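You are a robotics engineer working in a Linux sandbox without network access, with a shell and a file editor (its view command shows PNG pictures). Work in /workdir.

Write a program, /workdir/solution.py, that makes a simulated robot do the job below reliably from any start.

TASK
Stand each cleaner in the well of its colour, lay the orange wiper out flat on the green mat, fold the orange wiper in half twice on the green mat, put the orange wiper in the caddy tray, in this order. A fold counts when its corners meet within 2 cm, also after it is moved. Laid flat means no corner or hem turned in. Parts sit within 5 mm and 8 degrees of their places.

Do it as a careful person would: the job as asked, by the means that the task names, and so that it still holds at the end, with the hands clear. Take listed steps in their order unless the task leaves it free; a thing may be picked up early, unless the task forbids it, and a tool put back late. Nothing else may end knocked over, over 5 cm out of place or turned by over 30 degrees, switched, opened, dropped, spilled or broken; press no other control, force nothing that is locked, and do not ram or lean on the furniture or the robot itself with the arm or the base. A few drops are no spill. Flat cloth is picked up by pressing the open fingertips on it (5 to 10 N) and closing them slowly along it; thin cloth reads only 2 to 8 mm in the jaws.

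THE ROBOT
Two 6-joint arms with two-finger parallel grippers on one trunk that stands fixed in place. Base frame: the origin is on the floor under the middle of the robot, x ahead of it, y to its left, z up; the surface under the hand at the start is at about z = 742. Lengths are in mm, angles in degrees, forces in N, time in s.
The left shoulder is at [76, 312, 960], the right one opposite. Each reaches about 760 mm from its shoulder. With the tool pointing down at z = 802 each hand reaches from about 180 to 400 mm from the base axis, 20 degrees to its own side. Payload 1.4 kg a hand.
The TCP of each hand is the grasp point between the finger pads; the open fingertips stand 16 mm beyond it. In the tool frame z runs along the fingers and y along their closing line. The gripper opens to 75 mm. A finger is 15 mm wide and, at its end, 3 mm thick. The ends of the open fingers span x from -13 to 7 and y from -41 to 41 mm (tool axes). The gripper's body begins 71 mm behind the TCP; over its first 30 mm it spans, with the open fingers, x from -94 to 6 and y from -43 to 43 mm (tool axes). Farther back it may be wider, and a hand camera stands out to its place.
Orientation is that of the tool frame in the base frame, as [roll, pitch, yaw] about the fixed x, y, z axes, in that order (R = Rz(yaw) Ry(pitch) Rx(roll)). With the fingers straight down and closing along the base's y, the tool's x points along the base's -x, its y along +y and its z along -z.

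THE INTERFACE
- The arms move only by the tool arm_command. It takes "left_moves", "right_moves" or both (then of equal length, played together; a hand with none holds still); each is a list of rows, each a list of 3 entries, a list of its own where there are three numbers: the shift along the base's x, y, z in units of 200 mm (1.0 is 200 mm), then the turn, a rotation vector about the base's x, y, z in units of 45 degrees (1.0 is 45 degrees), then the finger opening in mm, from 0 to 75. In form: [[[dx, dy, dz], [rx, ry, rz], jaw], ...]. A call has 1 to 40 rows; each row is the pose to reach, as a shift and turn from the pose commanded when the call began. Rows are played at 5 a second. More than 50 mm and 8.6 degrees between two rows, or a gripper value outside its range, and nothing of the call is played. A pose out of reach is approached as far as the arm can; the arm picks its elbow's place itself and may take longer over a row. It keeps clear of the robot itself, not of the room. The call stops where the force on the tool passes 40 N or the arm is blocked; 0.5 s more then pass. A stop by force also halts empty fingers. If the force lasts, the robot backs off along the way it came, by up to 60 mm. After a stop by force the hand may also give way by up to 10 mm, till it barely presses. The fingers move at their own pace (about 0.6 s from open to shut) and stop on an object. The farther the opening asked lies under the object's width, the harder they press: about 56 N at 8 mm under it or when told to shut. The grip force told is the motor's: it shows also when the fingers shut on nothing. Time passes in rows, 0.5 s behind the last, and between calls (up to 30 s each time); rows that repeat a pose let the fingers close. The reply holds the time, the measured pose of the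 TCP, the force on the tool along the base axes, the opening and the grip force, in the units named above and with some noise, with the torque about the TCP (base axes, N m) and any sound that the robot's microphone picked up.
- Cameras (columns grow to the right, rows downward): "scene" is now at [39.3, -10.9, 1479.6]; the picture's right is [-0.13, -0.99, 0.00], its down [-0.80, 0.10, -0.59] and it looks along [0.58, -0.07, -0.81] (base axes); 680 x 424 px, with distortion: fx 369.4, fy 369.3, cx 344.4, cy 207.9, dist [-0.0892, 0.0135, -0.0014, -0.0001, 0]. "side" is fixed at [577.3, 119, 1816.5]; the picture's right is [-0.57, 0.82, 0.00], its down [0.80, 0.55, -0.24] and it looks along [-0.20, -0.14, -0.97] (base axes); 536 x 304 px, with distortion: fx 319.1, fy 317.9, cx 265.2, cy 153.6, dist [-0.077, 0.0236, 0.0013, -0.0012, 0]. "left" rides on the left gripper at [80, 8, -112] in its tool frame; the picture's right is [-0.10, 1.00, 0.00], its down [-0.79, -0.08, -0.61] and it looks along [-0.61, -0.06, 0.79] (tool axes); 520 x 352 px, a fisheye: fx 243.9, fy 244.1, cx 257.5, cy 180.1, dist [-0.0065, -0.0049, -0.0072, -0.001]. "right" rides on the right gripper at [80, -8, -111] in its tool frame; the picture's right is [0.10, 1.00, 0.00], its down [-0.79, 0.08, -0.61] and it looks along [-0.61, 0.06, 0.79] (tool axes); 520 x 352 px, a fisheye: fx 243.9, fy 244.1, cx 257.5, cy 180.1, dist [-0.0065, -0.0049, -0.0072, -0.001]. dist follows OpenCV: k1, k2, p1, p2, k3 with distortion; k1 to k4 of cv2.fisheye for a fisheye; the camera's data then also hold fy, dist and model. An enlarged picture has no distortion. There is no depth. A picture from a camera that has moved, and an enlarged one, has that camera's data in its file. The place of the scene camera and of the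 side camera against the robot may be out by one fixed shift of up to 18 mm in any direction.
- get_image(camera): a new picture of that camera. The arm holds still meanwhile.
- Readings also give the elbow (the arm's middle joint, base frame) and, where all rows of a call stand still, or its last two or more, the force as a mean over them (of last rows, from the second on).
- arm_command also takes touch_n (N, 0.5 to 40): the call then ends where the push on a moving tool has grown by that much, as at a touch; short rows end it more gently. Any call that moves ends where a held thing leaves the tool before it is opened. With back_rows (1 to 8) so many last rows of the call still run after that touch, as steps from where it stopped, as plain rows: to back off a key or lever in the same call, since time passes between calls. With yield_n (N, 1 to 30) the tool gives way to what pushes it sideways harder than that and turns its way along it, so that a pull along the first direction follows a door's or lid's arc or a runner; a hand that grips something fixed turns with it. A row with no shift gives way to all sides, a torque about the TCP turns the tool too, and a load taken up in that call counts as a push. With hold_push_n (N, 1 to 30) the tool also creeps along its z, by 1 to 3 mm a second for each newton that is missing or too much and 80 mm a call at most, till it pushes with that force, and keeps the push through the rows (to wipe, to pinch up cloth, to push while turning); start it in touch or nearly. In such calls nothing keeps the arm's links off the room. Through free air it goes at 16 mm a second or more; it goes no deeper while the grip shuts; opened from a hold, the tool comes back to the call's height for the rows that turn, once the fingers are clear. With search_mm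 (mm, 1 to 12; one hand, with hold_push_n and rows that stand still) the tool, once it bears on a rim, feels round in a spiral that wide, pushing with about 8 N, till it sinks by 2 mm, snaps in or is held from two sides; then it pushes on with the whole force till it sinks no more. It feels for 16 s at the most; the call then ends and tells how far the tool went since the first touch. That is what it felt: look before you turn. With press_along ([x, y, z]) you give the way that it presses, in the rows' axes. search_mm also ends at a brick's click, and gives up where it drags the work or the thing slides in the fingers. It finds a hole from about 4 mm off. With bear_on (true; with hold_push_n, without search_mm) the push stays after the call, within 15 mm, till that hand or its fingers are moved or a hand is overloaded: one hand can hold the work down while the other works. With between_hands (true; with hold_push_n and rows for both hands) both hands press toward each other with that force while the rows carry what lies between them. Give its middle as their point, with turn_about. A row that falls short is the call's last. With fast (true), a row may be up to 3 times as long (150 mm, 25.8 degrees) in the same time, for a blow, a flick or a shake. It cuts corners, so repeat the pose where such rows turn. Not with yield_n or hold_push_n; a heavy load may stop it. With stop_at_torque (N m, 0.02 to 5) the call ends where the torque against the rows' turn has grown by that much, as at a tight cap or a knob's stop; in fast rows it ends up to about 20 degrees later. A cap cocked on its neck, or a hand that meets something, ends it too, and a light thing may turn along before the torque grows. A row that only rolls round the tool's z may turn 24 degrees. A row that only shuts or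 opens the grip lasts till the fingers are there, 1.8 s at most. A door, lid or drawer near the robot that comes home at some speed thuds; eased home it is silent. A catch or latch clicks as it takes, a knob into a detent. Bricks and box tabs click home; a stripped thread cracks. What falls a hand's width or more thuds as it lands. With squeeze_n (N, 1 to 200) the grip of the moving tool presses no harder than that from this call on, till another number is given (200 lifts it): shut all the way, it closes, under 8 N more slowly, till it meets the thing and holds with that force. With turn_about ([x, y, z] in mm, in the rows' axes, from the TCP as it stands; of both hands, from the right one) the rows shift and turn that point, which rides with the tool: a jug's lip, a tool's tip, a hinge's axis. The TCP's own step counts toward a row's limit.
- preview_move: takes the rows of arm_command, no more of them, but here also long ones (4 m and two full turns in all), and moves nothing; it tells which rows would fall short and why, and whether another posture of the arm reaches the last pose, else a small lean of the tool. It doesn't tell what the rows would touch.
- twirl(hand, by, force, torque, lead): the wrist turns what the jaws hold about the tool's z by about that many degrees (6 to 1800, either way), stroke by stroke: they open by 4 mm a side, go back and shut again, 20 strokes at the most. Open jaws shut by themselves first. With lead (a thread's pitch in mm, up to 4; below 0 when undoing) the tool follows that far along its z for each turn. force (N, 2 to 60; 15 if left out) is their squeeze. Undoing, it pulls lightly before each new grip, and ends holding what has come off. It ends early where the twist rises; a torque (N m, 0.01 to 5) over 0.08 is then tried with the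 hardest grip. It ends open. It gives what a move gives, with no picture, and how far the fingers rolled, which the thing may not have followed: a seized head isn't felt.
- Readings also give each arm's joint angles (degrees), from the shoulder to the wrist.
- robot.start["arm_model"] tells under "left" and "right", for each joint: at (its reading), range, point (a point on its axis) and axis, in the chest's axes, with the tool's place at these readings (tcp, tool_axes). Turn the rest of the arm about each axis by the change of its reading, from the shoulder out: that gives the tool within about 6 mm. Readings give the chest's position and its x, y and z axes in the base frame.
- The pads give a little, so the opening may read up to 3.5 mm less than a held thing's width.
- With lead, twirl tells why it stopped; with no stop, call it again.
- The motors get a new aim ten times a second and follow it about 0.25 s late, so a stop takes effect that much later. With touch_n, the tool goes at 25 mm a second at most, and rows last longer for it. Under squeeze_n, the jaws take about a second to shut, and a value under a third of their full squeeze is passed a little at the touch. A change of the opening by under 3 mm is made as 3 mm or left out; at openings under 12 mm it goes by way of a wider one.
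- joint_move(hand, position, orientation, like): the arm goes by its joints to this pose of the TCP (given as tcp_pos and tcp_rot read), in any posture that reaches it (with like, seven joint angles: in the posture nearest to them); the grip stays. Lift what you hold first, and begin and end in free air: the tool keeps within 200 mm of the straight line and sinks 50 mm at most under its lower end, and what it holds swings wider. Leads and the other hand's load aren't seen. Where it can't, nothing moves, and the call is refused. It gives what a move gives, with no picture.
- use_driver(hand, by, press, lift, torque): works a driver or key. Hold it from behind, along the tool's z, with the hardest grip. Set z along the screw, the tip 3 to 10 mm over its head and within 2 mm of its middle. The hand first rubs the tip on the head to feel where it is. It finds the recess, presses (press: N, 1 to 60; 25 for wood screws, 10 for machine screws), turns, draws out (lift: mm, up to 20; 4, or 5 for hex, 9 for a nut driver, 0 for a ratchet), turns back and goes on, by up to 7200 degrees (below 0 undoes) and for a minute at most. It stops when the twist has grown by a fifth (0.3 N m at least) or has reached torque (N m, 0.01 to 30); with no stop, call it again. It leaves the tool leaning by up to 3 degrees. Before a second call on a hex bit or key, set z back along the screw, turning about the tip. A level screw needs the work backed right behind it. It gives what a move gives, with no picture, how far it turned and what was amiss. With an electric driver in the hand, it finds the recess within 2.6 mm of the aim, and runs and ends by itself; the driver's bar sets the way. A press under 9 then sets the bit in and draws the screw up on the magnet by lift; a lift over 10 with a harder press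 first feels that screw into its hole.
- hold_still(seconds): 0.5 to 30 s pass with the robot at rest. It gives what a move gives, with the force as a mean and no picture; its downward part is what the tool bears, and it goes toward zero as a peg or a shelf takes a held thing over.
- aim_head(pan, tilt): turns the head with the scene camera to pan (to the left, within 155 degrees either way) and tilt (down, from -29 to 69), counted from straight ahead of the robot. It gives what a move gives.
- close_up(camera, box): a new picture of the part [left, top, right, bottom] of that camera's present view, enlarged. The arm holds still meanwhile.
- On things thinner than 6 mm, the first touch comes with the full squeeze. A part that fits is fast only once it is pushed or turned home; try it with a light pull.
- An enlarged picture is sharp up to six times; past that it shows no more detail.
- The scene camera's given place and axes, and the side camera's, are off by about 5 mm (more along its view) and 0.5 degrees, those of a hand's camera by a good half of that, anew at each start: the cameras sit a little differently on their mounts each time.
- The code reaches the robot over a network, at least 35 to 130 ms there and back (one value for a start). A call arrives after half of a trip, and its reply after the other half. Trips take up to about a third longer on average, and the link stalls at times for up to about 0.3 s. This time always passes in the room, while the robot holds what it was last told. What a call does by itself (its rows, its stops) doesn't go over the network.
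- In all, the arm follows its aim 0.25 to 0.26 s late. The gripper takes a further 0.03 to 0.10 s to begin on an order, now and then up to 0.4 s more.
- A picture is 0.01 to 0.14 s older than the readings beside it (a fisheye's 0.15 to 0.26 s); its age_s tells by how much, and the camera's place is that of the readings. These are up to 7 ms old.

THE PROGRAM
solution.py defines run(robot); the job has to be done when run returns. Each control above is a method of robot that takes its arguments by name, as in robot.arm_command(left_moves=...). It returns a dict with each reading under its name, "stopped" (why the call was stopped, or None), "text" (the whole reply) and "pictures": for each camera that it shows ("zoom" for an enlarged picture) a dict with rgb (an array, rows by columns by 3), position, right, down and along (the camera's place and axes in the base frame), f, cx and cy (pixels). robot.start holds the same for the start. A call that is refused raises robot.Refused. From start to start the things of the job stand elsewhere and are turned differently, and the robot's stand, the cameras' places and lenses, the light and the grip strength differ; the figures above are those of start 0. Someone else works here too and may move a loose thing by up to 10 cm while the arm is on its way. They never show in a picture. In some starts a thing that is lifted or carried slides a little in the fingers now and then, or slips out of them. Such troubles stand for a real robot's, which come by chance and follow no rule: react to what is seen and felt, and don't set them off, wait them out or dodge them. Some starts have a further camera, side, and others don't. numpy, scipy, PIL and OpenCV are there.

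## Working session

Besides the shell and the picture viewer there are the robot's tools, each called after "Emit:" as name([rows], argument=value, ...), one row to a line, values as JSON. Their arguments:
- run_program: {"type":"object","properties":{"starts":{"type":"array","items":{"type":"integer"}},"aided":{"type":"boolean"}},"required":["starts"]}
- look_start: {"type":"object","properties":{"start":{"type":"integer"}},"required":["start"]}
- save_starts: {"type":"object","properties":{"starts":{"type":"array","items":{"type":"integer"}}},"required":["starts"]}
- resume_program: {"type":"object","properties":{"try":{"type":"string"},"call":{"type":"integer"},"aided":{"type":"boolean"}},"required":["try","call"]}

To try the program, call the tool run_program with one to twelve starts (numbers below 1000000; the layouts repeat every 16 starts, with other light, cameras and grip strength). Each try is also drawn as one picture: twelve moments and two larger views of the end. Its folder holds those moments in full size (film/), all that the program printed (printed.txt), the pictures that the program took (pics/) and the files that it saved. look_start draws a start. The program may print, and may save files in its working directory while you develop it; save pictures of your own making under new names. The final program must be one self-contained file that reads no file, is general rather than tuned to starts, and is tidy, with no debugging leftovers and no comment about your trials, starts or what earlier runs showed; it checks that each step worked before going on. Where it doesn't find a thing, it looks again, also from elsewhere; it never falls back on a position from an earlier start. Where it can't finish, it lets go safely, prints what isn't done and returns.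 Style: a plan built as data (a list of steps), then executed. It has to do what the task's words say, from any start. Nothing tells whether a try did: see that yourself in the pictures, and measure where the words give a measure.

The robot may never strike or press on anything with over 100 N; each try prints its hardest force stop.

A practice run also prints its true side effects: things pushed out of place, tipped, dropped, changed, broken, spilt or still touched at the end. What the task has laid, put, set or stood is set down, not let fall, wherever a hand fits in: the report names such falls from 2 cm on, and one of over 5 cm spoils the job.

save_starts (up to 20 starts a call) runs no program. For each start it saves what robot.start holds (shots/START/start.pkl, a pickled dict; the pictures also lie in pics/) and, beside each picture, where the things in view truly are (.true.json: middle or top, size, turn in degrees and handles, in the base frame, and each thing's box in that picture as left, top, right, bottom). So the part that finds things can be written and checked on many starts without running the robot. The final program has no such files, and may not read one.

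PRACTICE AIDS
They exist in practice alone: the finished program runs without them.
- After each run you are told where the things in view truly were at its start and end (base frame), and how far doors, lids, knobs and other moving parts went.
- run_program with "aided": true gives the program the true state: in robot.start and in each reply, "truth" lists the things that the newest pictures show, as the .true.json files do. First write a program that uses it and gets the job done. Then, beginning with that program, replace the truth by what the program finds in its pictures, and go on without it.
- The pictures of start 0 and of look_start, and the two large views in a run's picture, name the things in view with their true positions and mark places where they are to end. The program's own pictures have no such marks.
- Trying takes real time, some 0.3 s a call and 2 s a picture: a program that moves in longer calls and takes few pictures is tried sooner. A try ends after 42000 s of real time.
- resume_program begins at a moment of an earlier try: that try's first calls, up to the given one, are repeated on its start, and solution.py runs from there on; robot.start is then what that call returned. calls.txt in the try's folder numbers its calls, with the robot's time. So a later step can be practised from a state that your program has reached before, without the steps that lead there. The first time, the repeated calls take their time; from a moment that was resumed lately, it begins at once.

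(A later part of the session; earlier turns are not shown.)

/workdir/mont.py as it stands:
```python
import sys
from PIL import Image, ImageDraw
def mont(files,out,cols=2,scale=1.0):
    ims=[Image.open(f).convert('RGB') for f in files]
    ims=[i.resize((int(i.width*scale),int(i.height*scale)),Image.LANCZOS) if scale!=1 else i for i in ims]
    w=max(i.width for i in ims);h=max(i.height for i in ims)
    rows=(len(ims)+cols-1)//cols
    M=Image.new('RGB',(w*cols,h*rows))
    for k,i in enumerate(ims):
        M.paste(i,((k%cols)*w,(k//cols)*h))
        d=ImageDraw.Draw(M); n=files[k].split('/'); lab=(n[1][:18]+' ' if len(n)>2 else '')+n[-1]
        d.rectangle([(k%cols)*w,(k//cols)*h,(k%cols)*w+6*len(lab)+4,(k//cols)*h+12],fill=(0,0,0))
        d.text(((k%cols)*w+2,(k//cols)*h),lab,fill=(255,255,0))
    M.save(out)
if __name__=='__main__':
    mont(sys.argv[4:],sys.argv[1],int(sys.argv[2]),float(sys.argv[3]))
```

View /workdir/v/m.png

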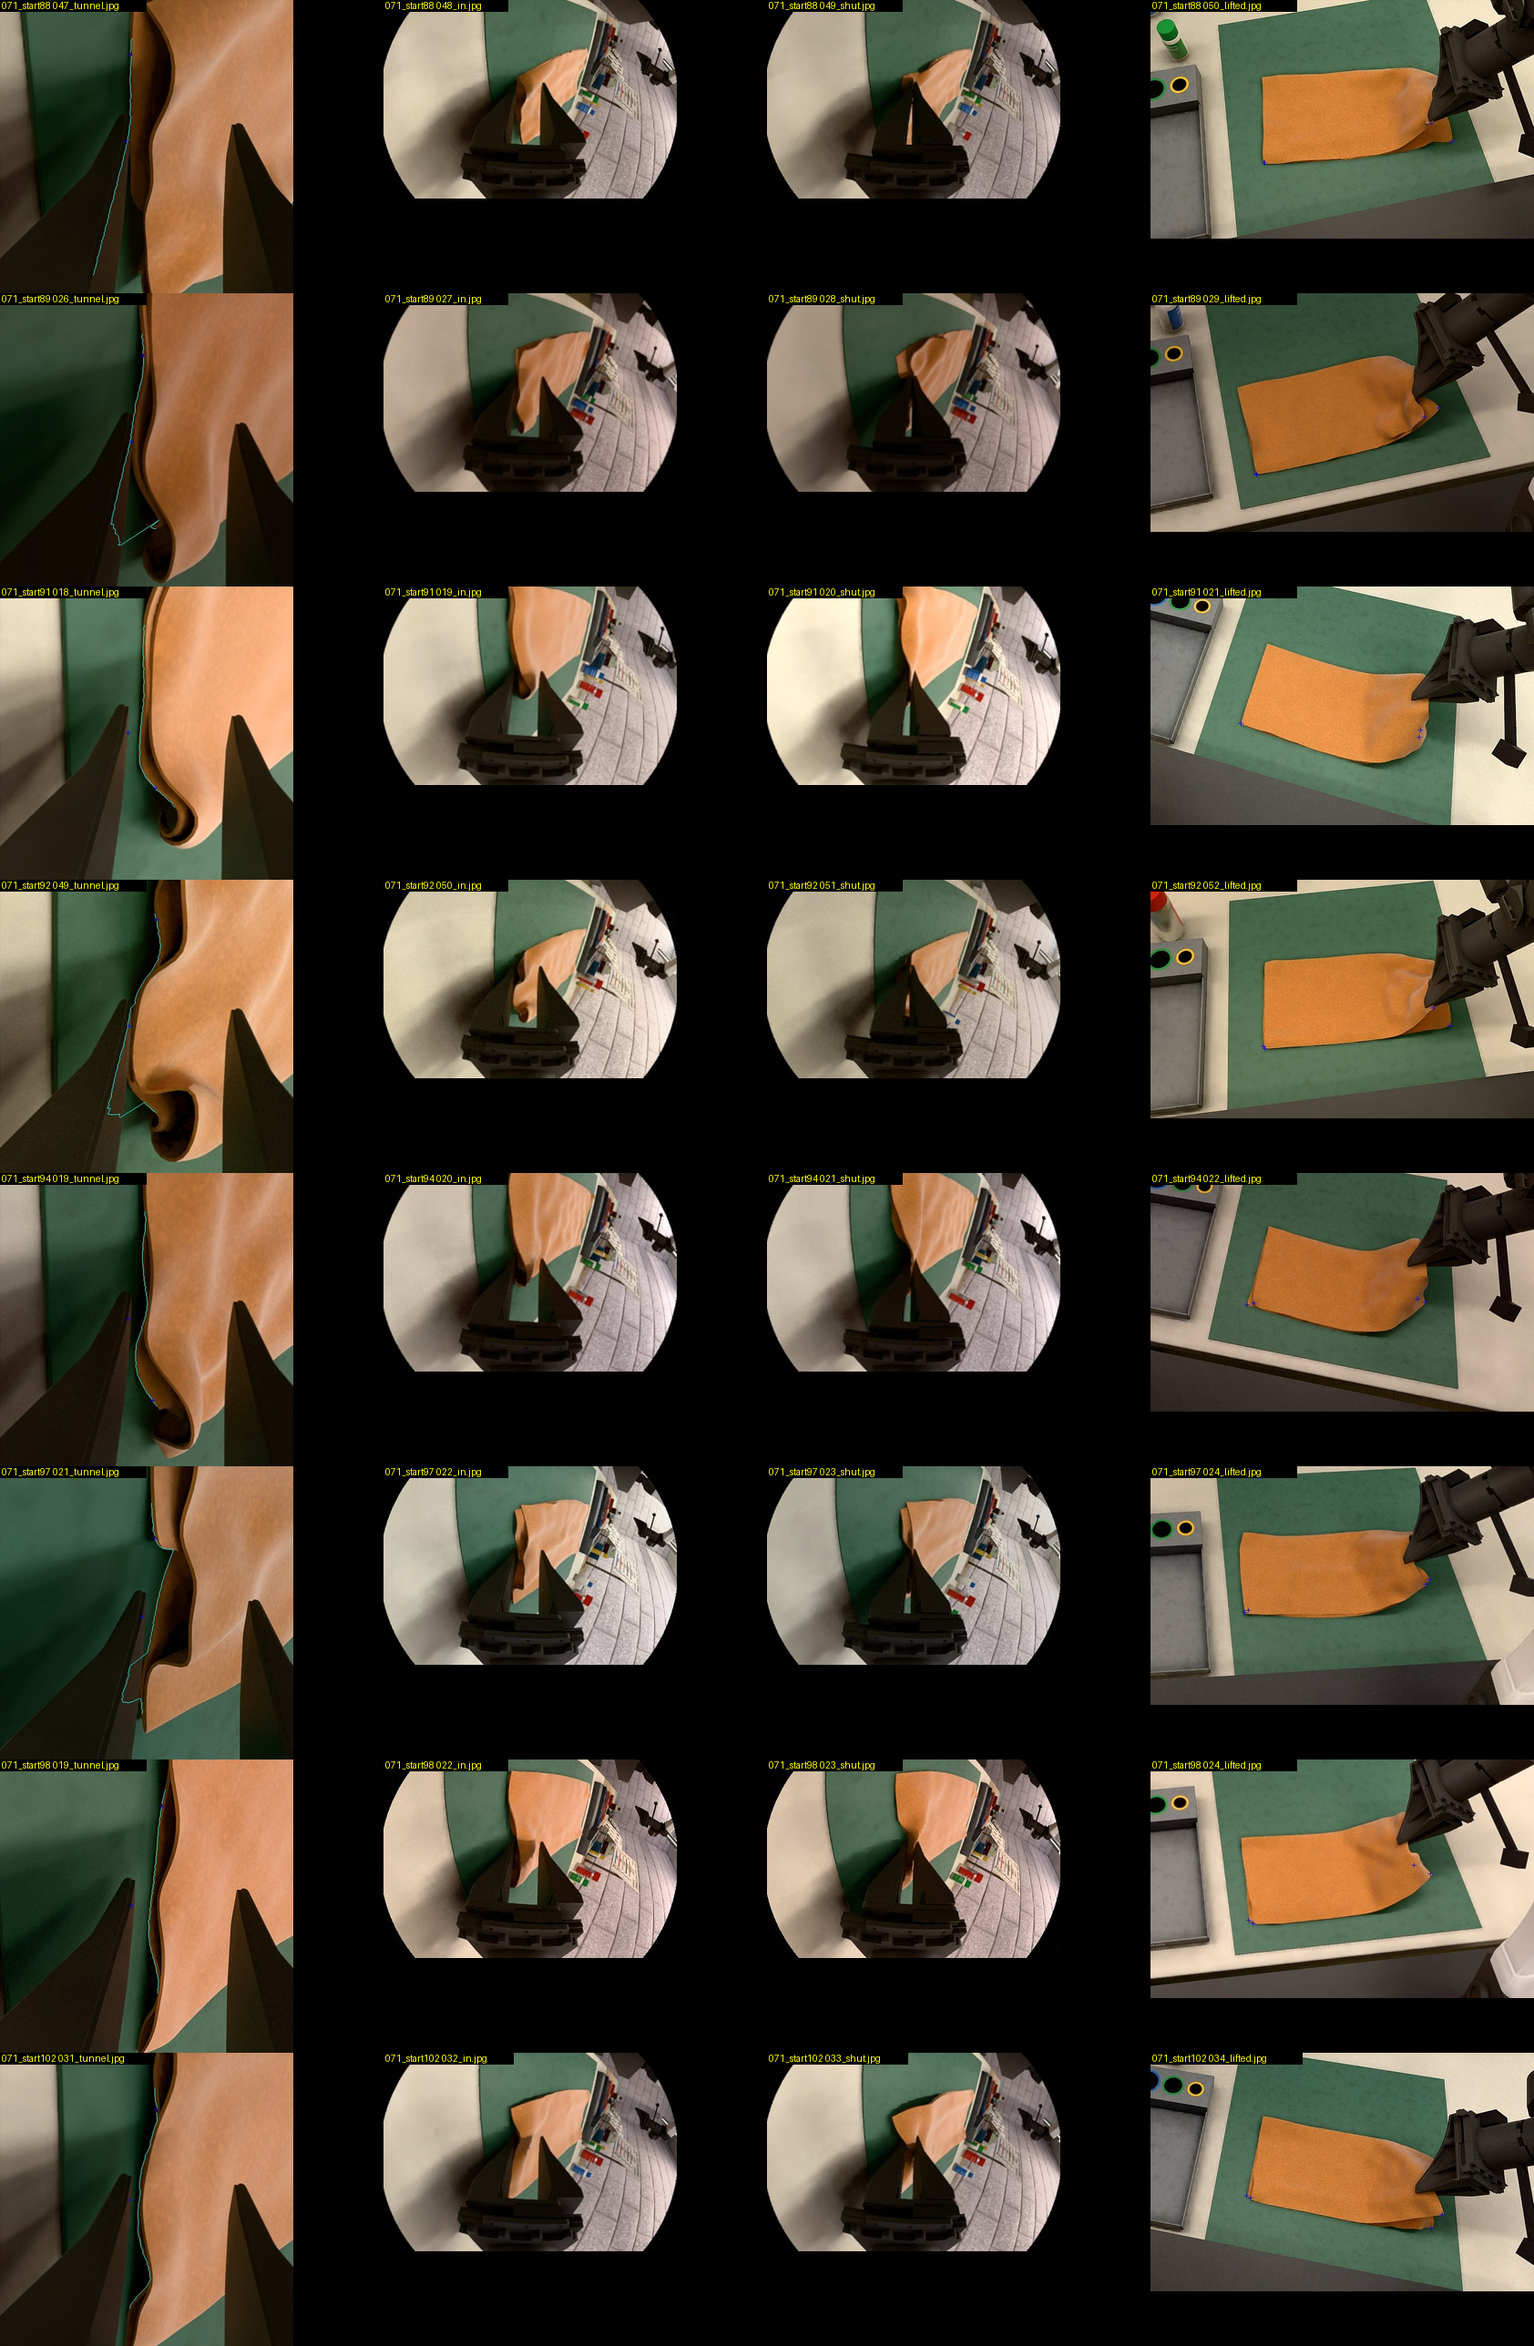

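```bash
cd /workdir && F=""; for s in 89 97; do F="$F $(ls runs/071_start$s/my/*_held.jpg | head -2) $(ls runs/071_start$s/my/*_quarter.jpg | head -1) $(ls runs/071_start$s/my/*_tow.jpg | sed -n '1p;3p') $(ls runs/071_start$s/my/*_tray.jpg | head -1)"; done; python mont.py v/m.png 4 0.55 $F; grep -A60 "== quarter" runs/071_start89/dev.log | grep " C \[" | cut -c1-170; cat src/10_geometry.py | sed -n 1,260p
```

```text
[200 t380] == quarter 0.255 C [[264, -46, 748], [257, -55, 748], [260, -54, 759], [265, -47, 743]] d [11, 11, 18, 5, 14, 12] top 762.0 open 0.26
[202 t380] == look 0.255 C [[264, -46, 748], [257, -55, 748], [260, -54, 759], [265, -47, 743]] d [11, 11, 18, 5, 14, 12] top 762.0 open 0.26
[206 t387] down C [[264, -46, 747], [257, -55, 748], [260, -54, 759], [265, -47, 743]] d [11, 11, 18, 4, 14, 12] top 761.0 open 0.26
[211 t392] swept C [[264, -46, 747], [257, -55, 748], [258, -58, 759], [265, -47, 743]] d [11, 11, 20, 4, 18, 12] top 774.0 open 0.24
[214 t395] taken C [[265, -47, 747], [257, -55, 747], [250, -75, 755], [265, -47, 743]] d [11, 22, 33, 4, 32, 12] top 782.0 open 0.24
[221 t406] tow C [[375, -219, 746], [385, -222, 747], [406, -220, 754], [374, -218, 743]] d [10, 22, 33, 3, 32, 12] top 780.0 open 0.25
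[226 t412] tow C [[394, -139, 745], [403, -133, 747], [414, -114, 756], [394, -139, 743]] d [11, 23, 34, 2, 33, 11] top 801.0 open 0.23
[228 t414] tow C [[380, -48, 744], [390, -42, 744], [401, -28, 754], [379, -47, 743]] d [11, 20, 31, 1, 30, 12] top 809.0 open 0.23
[230 t417] tow C [[396, 24, 758], [404, 26, 757], [415, 43, 756], [395, 24, 755]] d [8, 20, 27, 3, 26, 9] top 787.0 open 0.24
[236 t428] == tray 0.0 C [[393, 42, 748], [402, 46, 748], [414, 64, 756], [392, 43, 745]] d [9, 23, 32, 3, 31, 10] top 764.0 open 0.27
"""Stand four cleaners in their wells, then spread, fold and stow a wiper.

Lengths are in mm and angles in degrees. Places are given in a frame that is
the robot's base frame as the scene camera sees it, levelled on the green mat.
"""
import contextlib
import functools
import itertools
from collections import namedtuple

import cv2
import numpy as np
from scipy import ndimage, optimize
from scipy.spatial import KDTree
from scipy.spatial.transform import Rotation

HANDS = ("left", "right")
OTHER = {"left": "right", "right": "left"}
SIDE = {"left": 1.0, "right": -1.0}
UP = np.array([0.0, 0.0, 1.0])

MAT_Z, MAT_SIZE = 742.0, 381.0
TABLE_Z = 740.0
WIPER_SIZE = 296.0
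FINGERTIP = np.array([0.0, 0.0, 14.0])

Pose = namedtuple("Pose", "pos rot")


class Trouble(Exception):
    """A step did not work out."""


# ---------------------------------------------------------------- geometry

def vec(*parts):
    return np.hstack(parts).astype(float)


def length(v):
    return np.linalg.norm(v, axis=-1)


def unit(v):
    return v / np.maximum(length(v), 1e-9)[..., None]


def heading(v):
    return np.degrees(np.arctan2(v[..., 1], v[..., 0]))


def toward(angle):
    angle = np.radians(angle)
    return np.stack([np.cos(angle), np.sin(angle)], axis=-1)


def leftward(v):
    return np.stack([-v[..., 1], v[..., 0]], axis=-1)


def wrap(angle, period=360.0):
    return (angle + period / 2) % period - period / 2


def at_height(xy, z):
    xy = np.asarray(xy, float)[..., :2]
    return np.concatenate([xy, np.broadcast_to(z, xy.shape[:-1])[..., None]], axis=-1)


def turn(rotvec):
    shape = np.shape(rotvec)[:-1] + (3, 3)
    return Rotation.from_rotvec(np.reshape(rotvec, (-1, 3)), degrees=True).as_matrix().reshape(shape)


def turn_between(start, end):
    return Rotation.from_matrix(end @ start.T).as_rotvec(degrees=True)


def tool(azimuth, lean):
    """Tool axes with a level closing line and the fingers leaning toward azimuth."""
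    angles = np.stack(np.broadcast_arrays(azimuth, np.negative(lean)), axis=-1)
    return Rotation.from_euler("ZY", angles, degrees=True).as_matrix() * [-1.0, 1.0, -1.0]


def azimuth_of(pose):
    return heading(-leftward(pose.rot[:2, 1]))


def lean_of(pose):
    return np.degrees(np.arcsin(-pose.rot[2, 0]))


def tip_pose(point, rot):
    """The pose that puts the fingertips at a point."""
    return Pose(point - rot @ FINGERTIP, rot)


def tip_of(pose):
    return pose.pos + pose.rot @ FINGERTIP


def stacked(poses):
    return Pose(*map(np.array, zip(*poses)))


def shifted(pose, shift):
    return Pose(pose.pos + shift, pose.rot)


def between(start, end, share):
    return Pose(start.pos + share * (end.pos - start.pos),
                turn(share * turn_between(start.rot, end.rot)) @ start.rot)


# --------------------------------------------------------- arm and gripper

class Arm:
    """The joints of one arm, and how far the hand truly lies from its readings."""

    LIMITS = np.array([[-110.0, -60, 26, -88, -70, -118], [110, 118, 170, 88, 70, 118]])
    WRIST, MOTOR = vec(44.0, 0.0, 166.3), 42.0  # from the wrist to the TCP; the radius of the wrist's motor
    SAG = vec(0, 0.065, 0.1, 0.25, 0.7, 0)  # degrees for each N m that a joint bears
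    # The errors are: six joint zeros, shift and tilt of the base, turn and shift of the camera.
    USUAL_ERRORS = vec(0, -0.6, 0.3, np.zeros(6), 0.1, -0.7, np.zeros(6))
    ERROR_SPREAD = vec(0.5, 0.5, 0.5, 1.3, 1.5, 3, 5, 5, 5, 0.2, 0.3, 0.3, 0.3, 0.3, 2.8, 2.8, 2.8)

    def __init__(self, hand):
        self.base = vec(60, 300 * SIDE[hand], 960)
        self.errors = self.USUAL_ERRORS

    def lower(self, by):
        """Take note that the hand is truly lower than was thought."""
        self.errors = self.errors - by * np.eye(len(self.errors))[8]

    def bearing(self, point):
        return heading(point[..., :2] - self.base[:2])

    def angles(self, pose):
        """Joint angles, from the base to the wrist, for one pose or an array of them."""
        upper_arm, forearm = 264.0, np.hypot(245.0, 60.0)
        wrist = pose.pos - pose.rot @ self.WRIST - self.base
        swing = heading(wrist)
        hand = turn(-np.multiply.outer(swing, UP)) @ pose.rot * [-1, 1, -1]
        pitch = np.arctan2(hand[..., 0, 2], hand[..., 2, 2])
        out = length(wrist[..., :2]) - 20.0 + 74.0 * np.sin(pitch)
        rise = wrist[..., 2] + 74.0 * np.cos(pitch)
        bend = np.arccos(np.clip((out ** 2 + rise ** 2 - upper_arm ** 2 - forearm ** 2)
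                                 / (2 * upper_arm * forearm), -1, 1))
        shoulder = np.arctan2(out, rise) - np.arctan2(forearm * np.sin(bend), upper_arm + forearm * np.cos(bend))
        elbow = bend + np.arctan2(60.0, 245.0)
        return np.degrees(np.stack([np.radians(swing), shoulder, elbow, pitch + np.pi - shoulder - elbow,
                                    -np.arcsin(np.clip(hand[..., 1, 2], -1, 1)),
                                    np.arctan2(hand[..., 1, 0], hand[..., 1, 1])], axis=-1))

    def links(self, angles):
        """Axis and place of each joint, and the pose of the tool."""
        axes, places, place, rot = [], [], self.base, np.eye(3)
        chain = ((2, (20, 0, 0)), (1, (0, 0, 264)), (1, (-60, 0, 245)),
                 (1, (0, 0, -74)), (0, (0, 0, 0)), (2, (-44, 0, -166.3)))
        for angle, (axis, link) in zip(angles - [0, 0, 0, 180, 0, 0], chain):
            axes.append(rot[:, axis])
            places.append(place)
            rot = rot @ turn(angle * np.eye(3)[axis])
            place = place + rot @ link
        return np.array(axes), np.array(places), Pose(place, rot * [-1, 1, -1])

    def slack(self, angles):
        """How far the joints stand from their readings."""
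        axes, places, pose = self.links(angles)
        centres = np.vstack([(places[1:4] + places[2:5]) / 2,
                             places[4] + [[0, 0, 30], [15, 0, 90]] @ pose.rot.T])
        moments = np.cross(centres - places[:, None], -0.00981 * UP) * vec(1.2, 1.0, 0.4, 0.4, 0.7)[:, None]
        return self.errors[:6] + self.SAG * np.triu(np.einsum("jmk,jk->jm", moments, axes), -1).sum(axis=1)

    def true(self, read):
        angles, tilt = self.angles(read), turn(vec(self.errors[9:11], 0))
        pose = self.links(angles + self.slack(angles))[2]
        return Pose(self.base + self.errors[6:9] + tilt @ (pose.pos - self.base), tilt @ pose.rot)

    def true_angles(self, pose):
        tilt = turn(vec(self.errors[9:11], 0))
        return self.angles(Pose(self.base + (pose.pos - self.base - self.errors[6:9]) @ tilt, tilt.T @ pose.rot))

    def told(self, pose):
        """What the arm has to read for the hand to be truly at this pose."""
        angles = self.true_angles(pose)
        return self.links(angles - self.slack(angles))[2]

    def room(self, pose):
        """Degrees left to the nearest joint limit; below 0 if out of reach."""
        angles = self.true_angles(pose) - self.errors[:6]
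        return np.minimum(angles - self.LIMITS[0], self.LIMITS[1] - angles).min(axis=-1)

    def motor(self, pose):
        """The middle of the motor that stands out from the wrist, for one pose or an array of them."""
        wrist = pose.pos - pose.rot @ self.WRIST
        return wrist + 70 * unit(np.cross(pose.rot[..., 2], at_height(leftward(wrist[..., :2] - self.base[:2]), 0)))

    def limbs(self, pose):
        """The upper arm, the forearm and the wrist, as obstacles to the other hand."""
        joints, motor = self.links(self.true_angles(pose))[1], self.motor(pose)
        return [Link(joints[1], joints[2], 60.0), Link(joints[2], joints[3], 55.0),
                Link(joints[3], motor, self.MOTOR), Link(joints[4], motor, self.MOTOR)]

    def clearance(self, pose, points, obstacles):
        """The least distance from points of the tool, and from the wrist's motor, to the obstacles."""
        motor = self.motor(pose)
        return np.min([clearance(pose, points, obstacles)]
                      + [thing.distance(motor) - self.MOTOR for thing in obstacles if not isinstance(thing, Wall)], axis=0)

    def camera(self, read, mount):
        """The true pose of a camera that is said to sit at mount in the tool frame."""
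        pose = self.true(read)
        return Pose(pose.pos + pose.rot @ (mount.pos + self.errors[14:]),
                    pose.rot @ turn(self.errors[11:14]) @ mount.rot)

    def swing_to(self, start, end, draw):
        """Poses on the way that turns all joints evenly, with the hand drawn in on the way by draw."""
        first, last = self.angles(start), self.angles(end)
        poses = []
        for share in np.linspace(0, 1, 21)[1:-1]:
            pose = self.links(first + (last - first) * share)[2]
            poses.append(shifted(pose, vec(-draw * np.sin(np.pi * share) * toward(self.bearing(pose.pos)), 0)))
        return poses + [end]


def gripper_points(opening):
    """Points on the surface of the hand, in the tool frame."""
    points = []
    for z, back, thick in ((15, -8, 3), (5, -13, 4), (-5, -21, 7), (-16, -30, 10), (-28, -41, 15),
                           (-39, -55, 22), (-48, -72, 29), (-55, -95, 31), (-70, -95, 31)):
        for x in np.linspace(back, 7, 2 + int(-back / 14)):
            points += [(x, side * (opening / 2 + out), z)
                       for side in (-1, 1) for out in np.linspace(0, thick, 2 + thick // 16)]
    points += itertools.product(np.linspace(-94, 6, 8), np.linspace(-46, 46, 7), (-64, -88))
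    for z in (-105, -125, -145, -170, -200, -240):
        points += [(*(vec(-44, 0) + 32 * toward(angle)), z) for angle in range(0, 360, 30)]
    points += itertools.product(range(0, 70, 16), (-9, 9), [-126])
    points += itertools.product((75, 106), (-22, 0, 22), (-108, -141))
    return np.array(points, float)


class Post(namedtuple("Post", "centre radius top")):
    """An upright cylinder that stands on the table."""

    def distance(self, points):
        flat = np.sqrt((points[..., 0] - self.centre[0]) ** 2 + (points[..., 1] - self.centre[1]) ** 2)
        return outside(flat - self.radius, points[..., 2] - self.top)


class Block(namedtuple("Block", "centre yaw half bottom top")):
    """An upright box."""

    def distance(self, points):
        (cos, sin), x, y = toward(self.yaw), points[..., 0] - self.centre[0], points[..., 1] - self.centre[1]
        flat = outside(abs(x * cos + y * sin) - self.half[0], abs(y * cos - x * sin) - self.half[1])
        return outside(flat, np.maximum(points[..., 2] - self.top, self.bottom - points[..., 2]))


class Wall(namedtuple("Wall", "point normal")):
```

View /workdir/v/m.png

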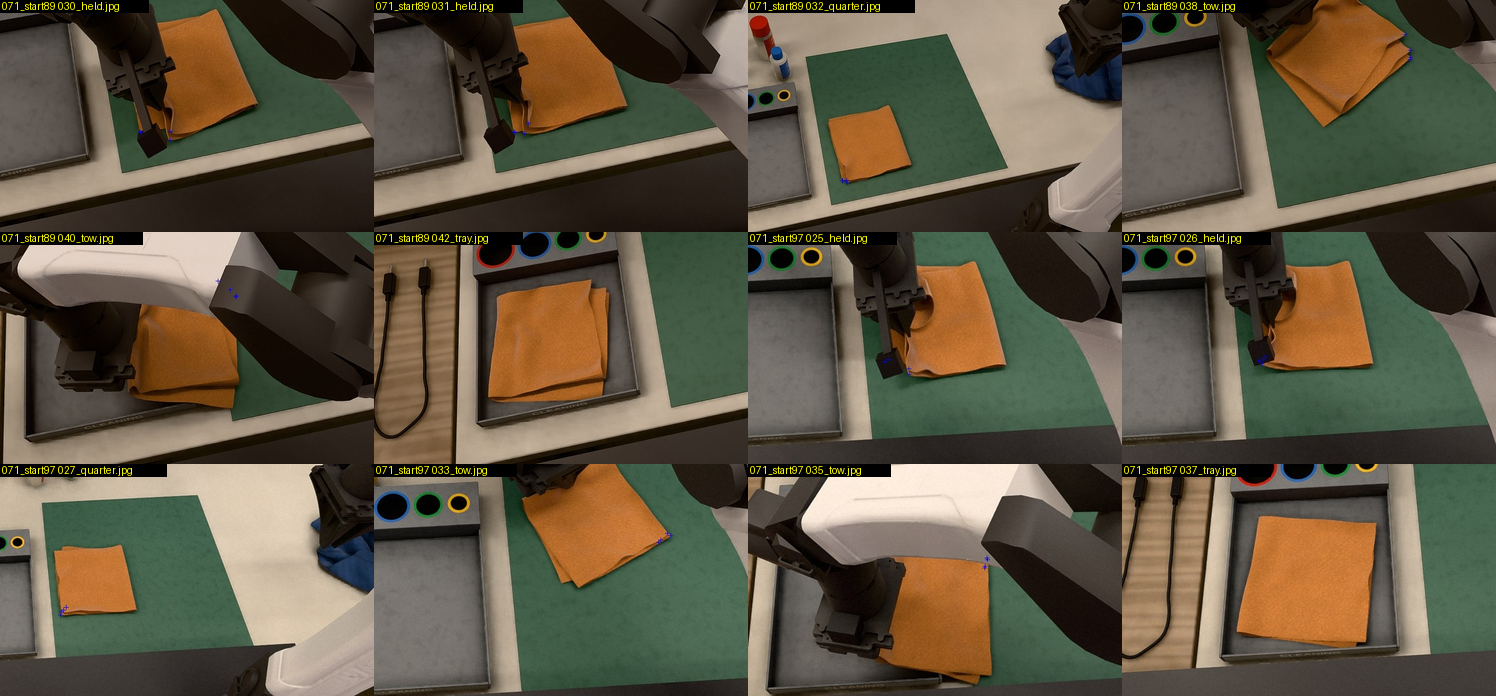

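```bash
cd /workdir && sed -n 260,330p src/10_geometry.py; cat src/20_rig.py
```

```text
class Wall(namedtuple("Wall", "point normal")):
    """An upright plane; the free side is the one that the normal points to."""

    def distance(self, points):
        return (points[..., :2] - self.point) @ self.normal


class Link(namedtuple("Link", "start end radius")):
    """A rod with round ends."""

    def distance(self, points):
        along = self.end - self.start
        share = np.clip((points - self.start) @ along / (along @ along), 0, 1)
        return length(points - self.start - share[..., None] * along) - self.radius


class Cloud(KDTree):
    """A thing that is known by points on its surface."""

    def distance(self, points):
        return self.query(points, distance_upper_bound=90)[0].clip(max=90) - 8


def walls_between(tips):
    """For each hand, a wall half way to the other hand's fingertips, if that hand is at work too."""
    return {hand: [Wall((tip + tips[OTHER[hand]])[:2] / 2, unit((tip - tips[OTHER[hand]])[:2]))]
            if len(tips) > 1 else [] for hand, tip in tips.items()}


def outside(a, b):
    return np.sqrt(np.maximum(a, 0) ** 2 + np.maximum(b, 0) ** 2) + np.minimum(np.maximum(a, b), 0)


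def placed(pose, points):
    """Where points of the tool are, for one pose or an array of them."""
    return points @ np.swapaxes(pose.rot, -1, -2) + pose.pos[..., None, :]


def clearance(pose, points, obstacles):
    """The least distance from points of the tool to the obstacles, for one pose or an array of them."""
    cloud = placed(pose, points)
    return np.min([thing.distance(cloud).min(axis=-1) for thing in obstacles], axis=0)


ROBOT_BODY = {"shelf": Block(vec(0, 0), 0.0, (173.0, 410.0), 800.0, 868.0),
              "left shoulder": Post(vec(60, 300), 76.0, 1030.0), "right shoulder": Post(vec(60, -300), 76.0, 1030.0)}
TABLE = Block(vec(0, 0), 0.0, (2000.0, 2000.0), 0.0, MAT_Z)


# ------------------------------------------------------- cameras and motion

class Picture:
    """A picture together with the place and lens of its camera."""

    def __init__(self, data):
        self.rgb = data["rgb"]
        self.pos = np.array(data["position"], float)
        axes = np.array([data["right"], data["down"], data["along"]], float).T
        self.rot = Rotation.from_matrix(axes).as_matrix()
        self.lens = np.array([[data["f"], 0, data["cx"]], [0, data.get("fy", data["f"]), data["cy"]], [0, 0, 1.0]])
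        self.dist = np.array(data["dist"], float) if "dist" in data else np.zeros(5)
        self.fisheye = data.get("model") == "fisheye"
        self.size = vec(self.rgb.shape[1], self.rgb.shape[0])

    def pixels(self, points):
        x, y, z = np.moveaxis((np.asarray(points, float) - self.pos) @ self.rot, -1, 0)
        if self.fisheye:
            off = np.maximum(np.hypot(x, y), 1e-9)
            angle = np.minimum(np.arctan2(off, z), 1.3)
            scale = angle * np.polyval(vec(self.dist[::-1], 1), angle ** 2) / off
            x, y = x * scale, y * scale
        else:
            k1, k2, p1, p2, k3 = self.dist
            x, y = x / np.maximum(z, 1e-3), y / np.maximum(z, 1e-3)
            r2 = x * x + y * y
            scale = np.polyval([k3, k2, k1, 1], np.minimum(r2, 2.5))
            x, y = (x * scale + 2 * p1 * x * y + p2 * (r2 + 2 * x * x),
                    y * scale + 2 * p2 * x * y + p1 * (r2 + 2 * y * y))
        return np.stack([x, y], axis=-1) * self.lens.diagonal()[:2] + self.lens[:2, 2]

    def rays(self, pixels):
        pixels = np.asarray(pixels, float)
        flat = pixels.reshape(-1, 1, 2)
        if not len(flat):
            return np.zeros((0, 3))
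        if self.fisheye:
            plane = cv2.fisheye.undistortPoints(flat, self.lens, self.dist)
        else:
            plane = cv2.undistortPointsIter(flat, self.lens, self.dist, None, None, (3, 20, 1e-6))
        return unit(at_height(plane.reshape(pixels.shape), 1.0)) @ self.rot.T

    def places(self, pixels, z):
        """Where the rays through these pixels come down to height z."""
        return strike(self.pos, self.rays(pixels), z)

    def inside(self, pixels, margin=0):
        return np.all((pixels >= margin) & (pixels <= self.size - 1 - margin), axis=-1)


def strike(origin, rays, z):
    return origin[:2] + rays[..., :2] * ((z - origin[2]) / np.minimum(rays[..., 2], -1e-3))[..., None]


def sample(image, pixels):
    """Interpolated values of an image at any array of pixel places."""
    if image.ndim == 3:
        return np.stack([sample(image[..., k], pixels) for k in range(image.shape[2])], axis=-1)
    return ndimage.map_coordinates(image, [pixels[..., 1], pixels[..., 0]], np.float32, order=1, mode="nearest")


class Rig:
    """The robot, with the corrections found for its arms and its scene camera."""

    def __init__(self, robot):
        self.robot = robot
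        self.state = dict(robot.start)
        self.arms = {hand: Arm(hand) for hand in HANDS}
        self.jaw = {hand: min(75.0, self.width(hand)) for hand in HANDS}
        self.scene_error = Pose(np.zeros(3), np.eye(3))
        self.lenses = dict(robot.start["pictures"])
        self.mounts = {hand: self.mount(hand, Picture(self.lenses[hand])) for hand in HANDS}

    def call(self, control, **arguments):
        try:
            reply = getattr(self.robot, control)(**arguments)
        except self.robot.Refused as refusal:
            raise Trouble(f"{control} was refused: {refusal}") from None
        self.state.update(reply)
        return reply

    def reading(self, hand):
        return Pose(vec(self.state[hand + "_tcp_pos"]),
                    Rotation.from_euler("xyz", self.state[hand + "_tcp_rot"], degrees=True).as_matrix())

    def pose(self, hand):
        return self.arms[hand].true(self.reading(hand))

    def tip(self, hand):
        return tip_of(self.pose(hand))

    def width(self, hand):
        return self.state[hand + "_width"]

    def mount(self, hand, picture):
        read = self.reading(hand)
        return Pose((picture.pos - read.pos) @ read.rot, read.rot.T @ picture.rot)

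    def placed(self, camera, data):
        picture = Picture(data)
        if camera == "scene":
            picture.pos, picture.rot = picture.pos + self.scene_error.pos, self.scene_error.rot @ picture.rot
        else:
            picture.pos, picture.rot = self.arms[camera].camera(self.reading(camera), self.mount(camera, picture))
        return picture

    def look(self, camera):
        self.lenses[camera] = self.call("get_image", camera=camera)["pictures"][camera]
        return self.placed(camera, self.lenses[camera])

    def view(self, camera):
        """The geometry of a camera's whole view as it is now, without a new picture."""
        picture = self.placed(camera, self.lenses[camera])
        if camera != "scene":
            picture.pos, picture.rot = self.arms[camera].camera(self.reading(camera), self.mounts[camera])
        return picture

    def look_at(self, camera, points):
        """An enlarged picture that takes in these points."""
        view = self.view(camera)
        pixels = np.clip(view.pixels(points).reshape(-1, 2), 0, view.size)
        middle = (pixels.min(axis=0) + pixels.max(axis=0)) / 2
        half = np.minimum(np.maximum(np.ptp(pixels, axis=0) / 2 + 2, view.size / 12), view.size / 2)
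        middle = np.clip(middle, half, view.size - half)
        box = [int(edge) for edge in vec(middle - half, middle + half)]
        return self.placed(camera, self.call("close_up", camera=camera, box=box)["pictures"]["zoom"])

    def wait(self, seconds):
        self.call("hold_still", seconds=seconds)

    def play(self, tracks, jaws=None, **options):
        """Play one reading a row for each hand in tracks; tell why the motion stopped, if it did."""
        count = len(next(iter(tracks.values())))
        openings = {hand: np.broadcast_to((jaws or {}).get(hand, self.jaw[hand]), count) for hand in tracks}
        origins, done = {hand: self.reading(hand) for hand in tracks}, 0
        while done < count:
            rows = {hand: np.array([[(pose.pos - origins[hand].pos) / 200, turn_between(origins[hand].rot, pose.rot) / 45]
                                    for pose in track[done:done + 40]]) for hand, track in tracks.items()}
            # A call holds 40 rows at most, and its turn is kept well under half a circle.
            take = min(np.argmax(np.append(length(part[:, 1]) > 2.2, True)) for part in rows.values())
            stopped = self.call("arm_command", **options, **{
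                hand + "_moves": [row.tolist() + [float(jaw)] for row, jaw in zip(part[:take], openings[hand][done:])]
                for hand, part in rows.items()})["stopped"]
            done += take
            origins = {hand: track[done - 1] for hand, track in tracks.items()}
            self.jaw.update({hand: float(openings[hand][done - 1]) for hand in tracks})
            if stopped:
                return stopped
            for hand, goal in origins.items():
                if "hold_push_n" not in options and length(self.reading(hand).pos - goal.pos) > 38:
                    return f"the {hand} hand fell short"
        return None

    def try_move(self, routes, step=44.0, jaws=None, **options):
        """Lead the hands through their waypoints together, at up to step mm a row; tell why they stopped early."""
        routes = {hand: [self.reading(hand)] + [self.arms[hand].told(pose) for pose in
                                                (route if isinstance(route, list) else [route])]
                  for hand, route in routes.items()}
        legs = np.max([[max(length(b.pos - a.pos) / step, length(turn_between(a.rot, b.rot)) / 7.4, 1e-3)
                        for a, b in zip(route, route[1:])] for route in routes.values()], axis=0)
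        ends = np.cumsum(vec(0, legs))
        pace = np.ones(int(np.ceil(ends[-1])) + (1 if ends[-1] > 2 else 0))
        pace[[0, -1]] = 0.5 if ends[-1] > 2 else 1.0
        marks = np.interp(np.cumsum(pace) / pace.sum() * ends[-1], ends, np.arange(len(ends)))
        leg = np.minimum(marks.astype(int), len(legs) - 1)
        tracks = {hand: [between(route[k], route[k + 1], mark - k) for k, mark in zip(leg, marks)]
                  for hand, route in routes.items()}
        return self.play(tracks, jaws, **options)

    def move(self, routes, step=44.0, jaws=None, **options):
        stopped = self.try_move(routes, step, jaws, **options)
        if stopped:
            raise Trouble(f"a move ended early: {stopped}")

    def nudge(self, hand, pose):
        """Make a short move and let the hand come to rest."""
        start, goal = self.reading(hand), self.arms[hand].told(pose)
        count = 1 + int(max(length(goal.pos - start.pos) / 8, length(turn_between(start.rot, goal.rot)) / 4))
        stopped = self.play({hand: [between(start, goal, (k + 1) / count) for k in range(count)] + [goal]})
        if stopped:
            raise Trouble(f"a move ended early: {stopped}")

    def settle(self, poses, within=1.5):
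        """Correct the hands till they rest at these poses."""
        for _ in range(4):
            if max(length(tip_of(pose) - self.tip(hand)) for hand, pose in poses.items()) < within:
                return
            self.move(poses, step=15)

    def stand(self, jaws, **options):
        """Play rows that stand still; jaws holds each hand's openings, one a row."""
        return self.play({hand: [self.reading(hand)] * len(row) for hand, row in jaws.items()}, jaws, **options)
```

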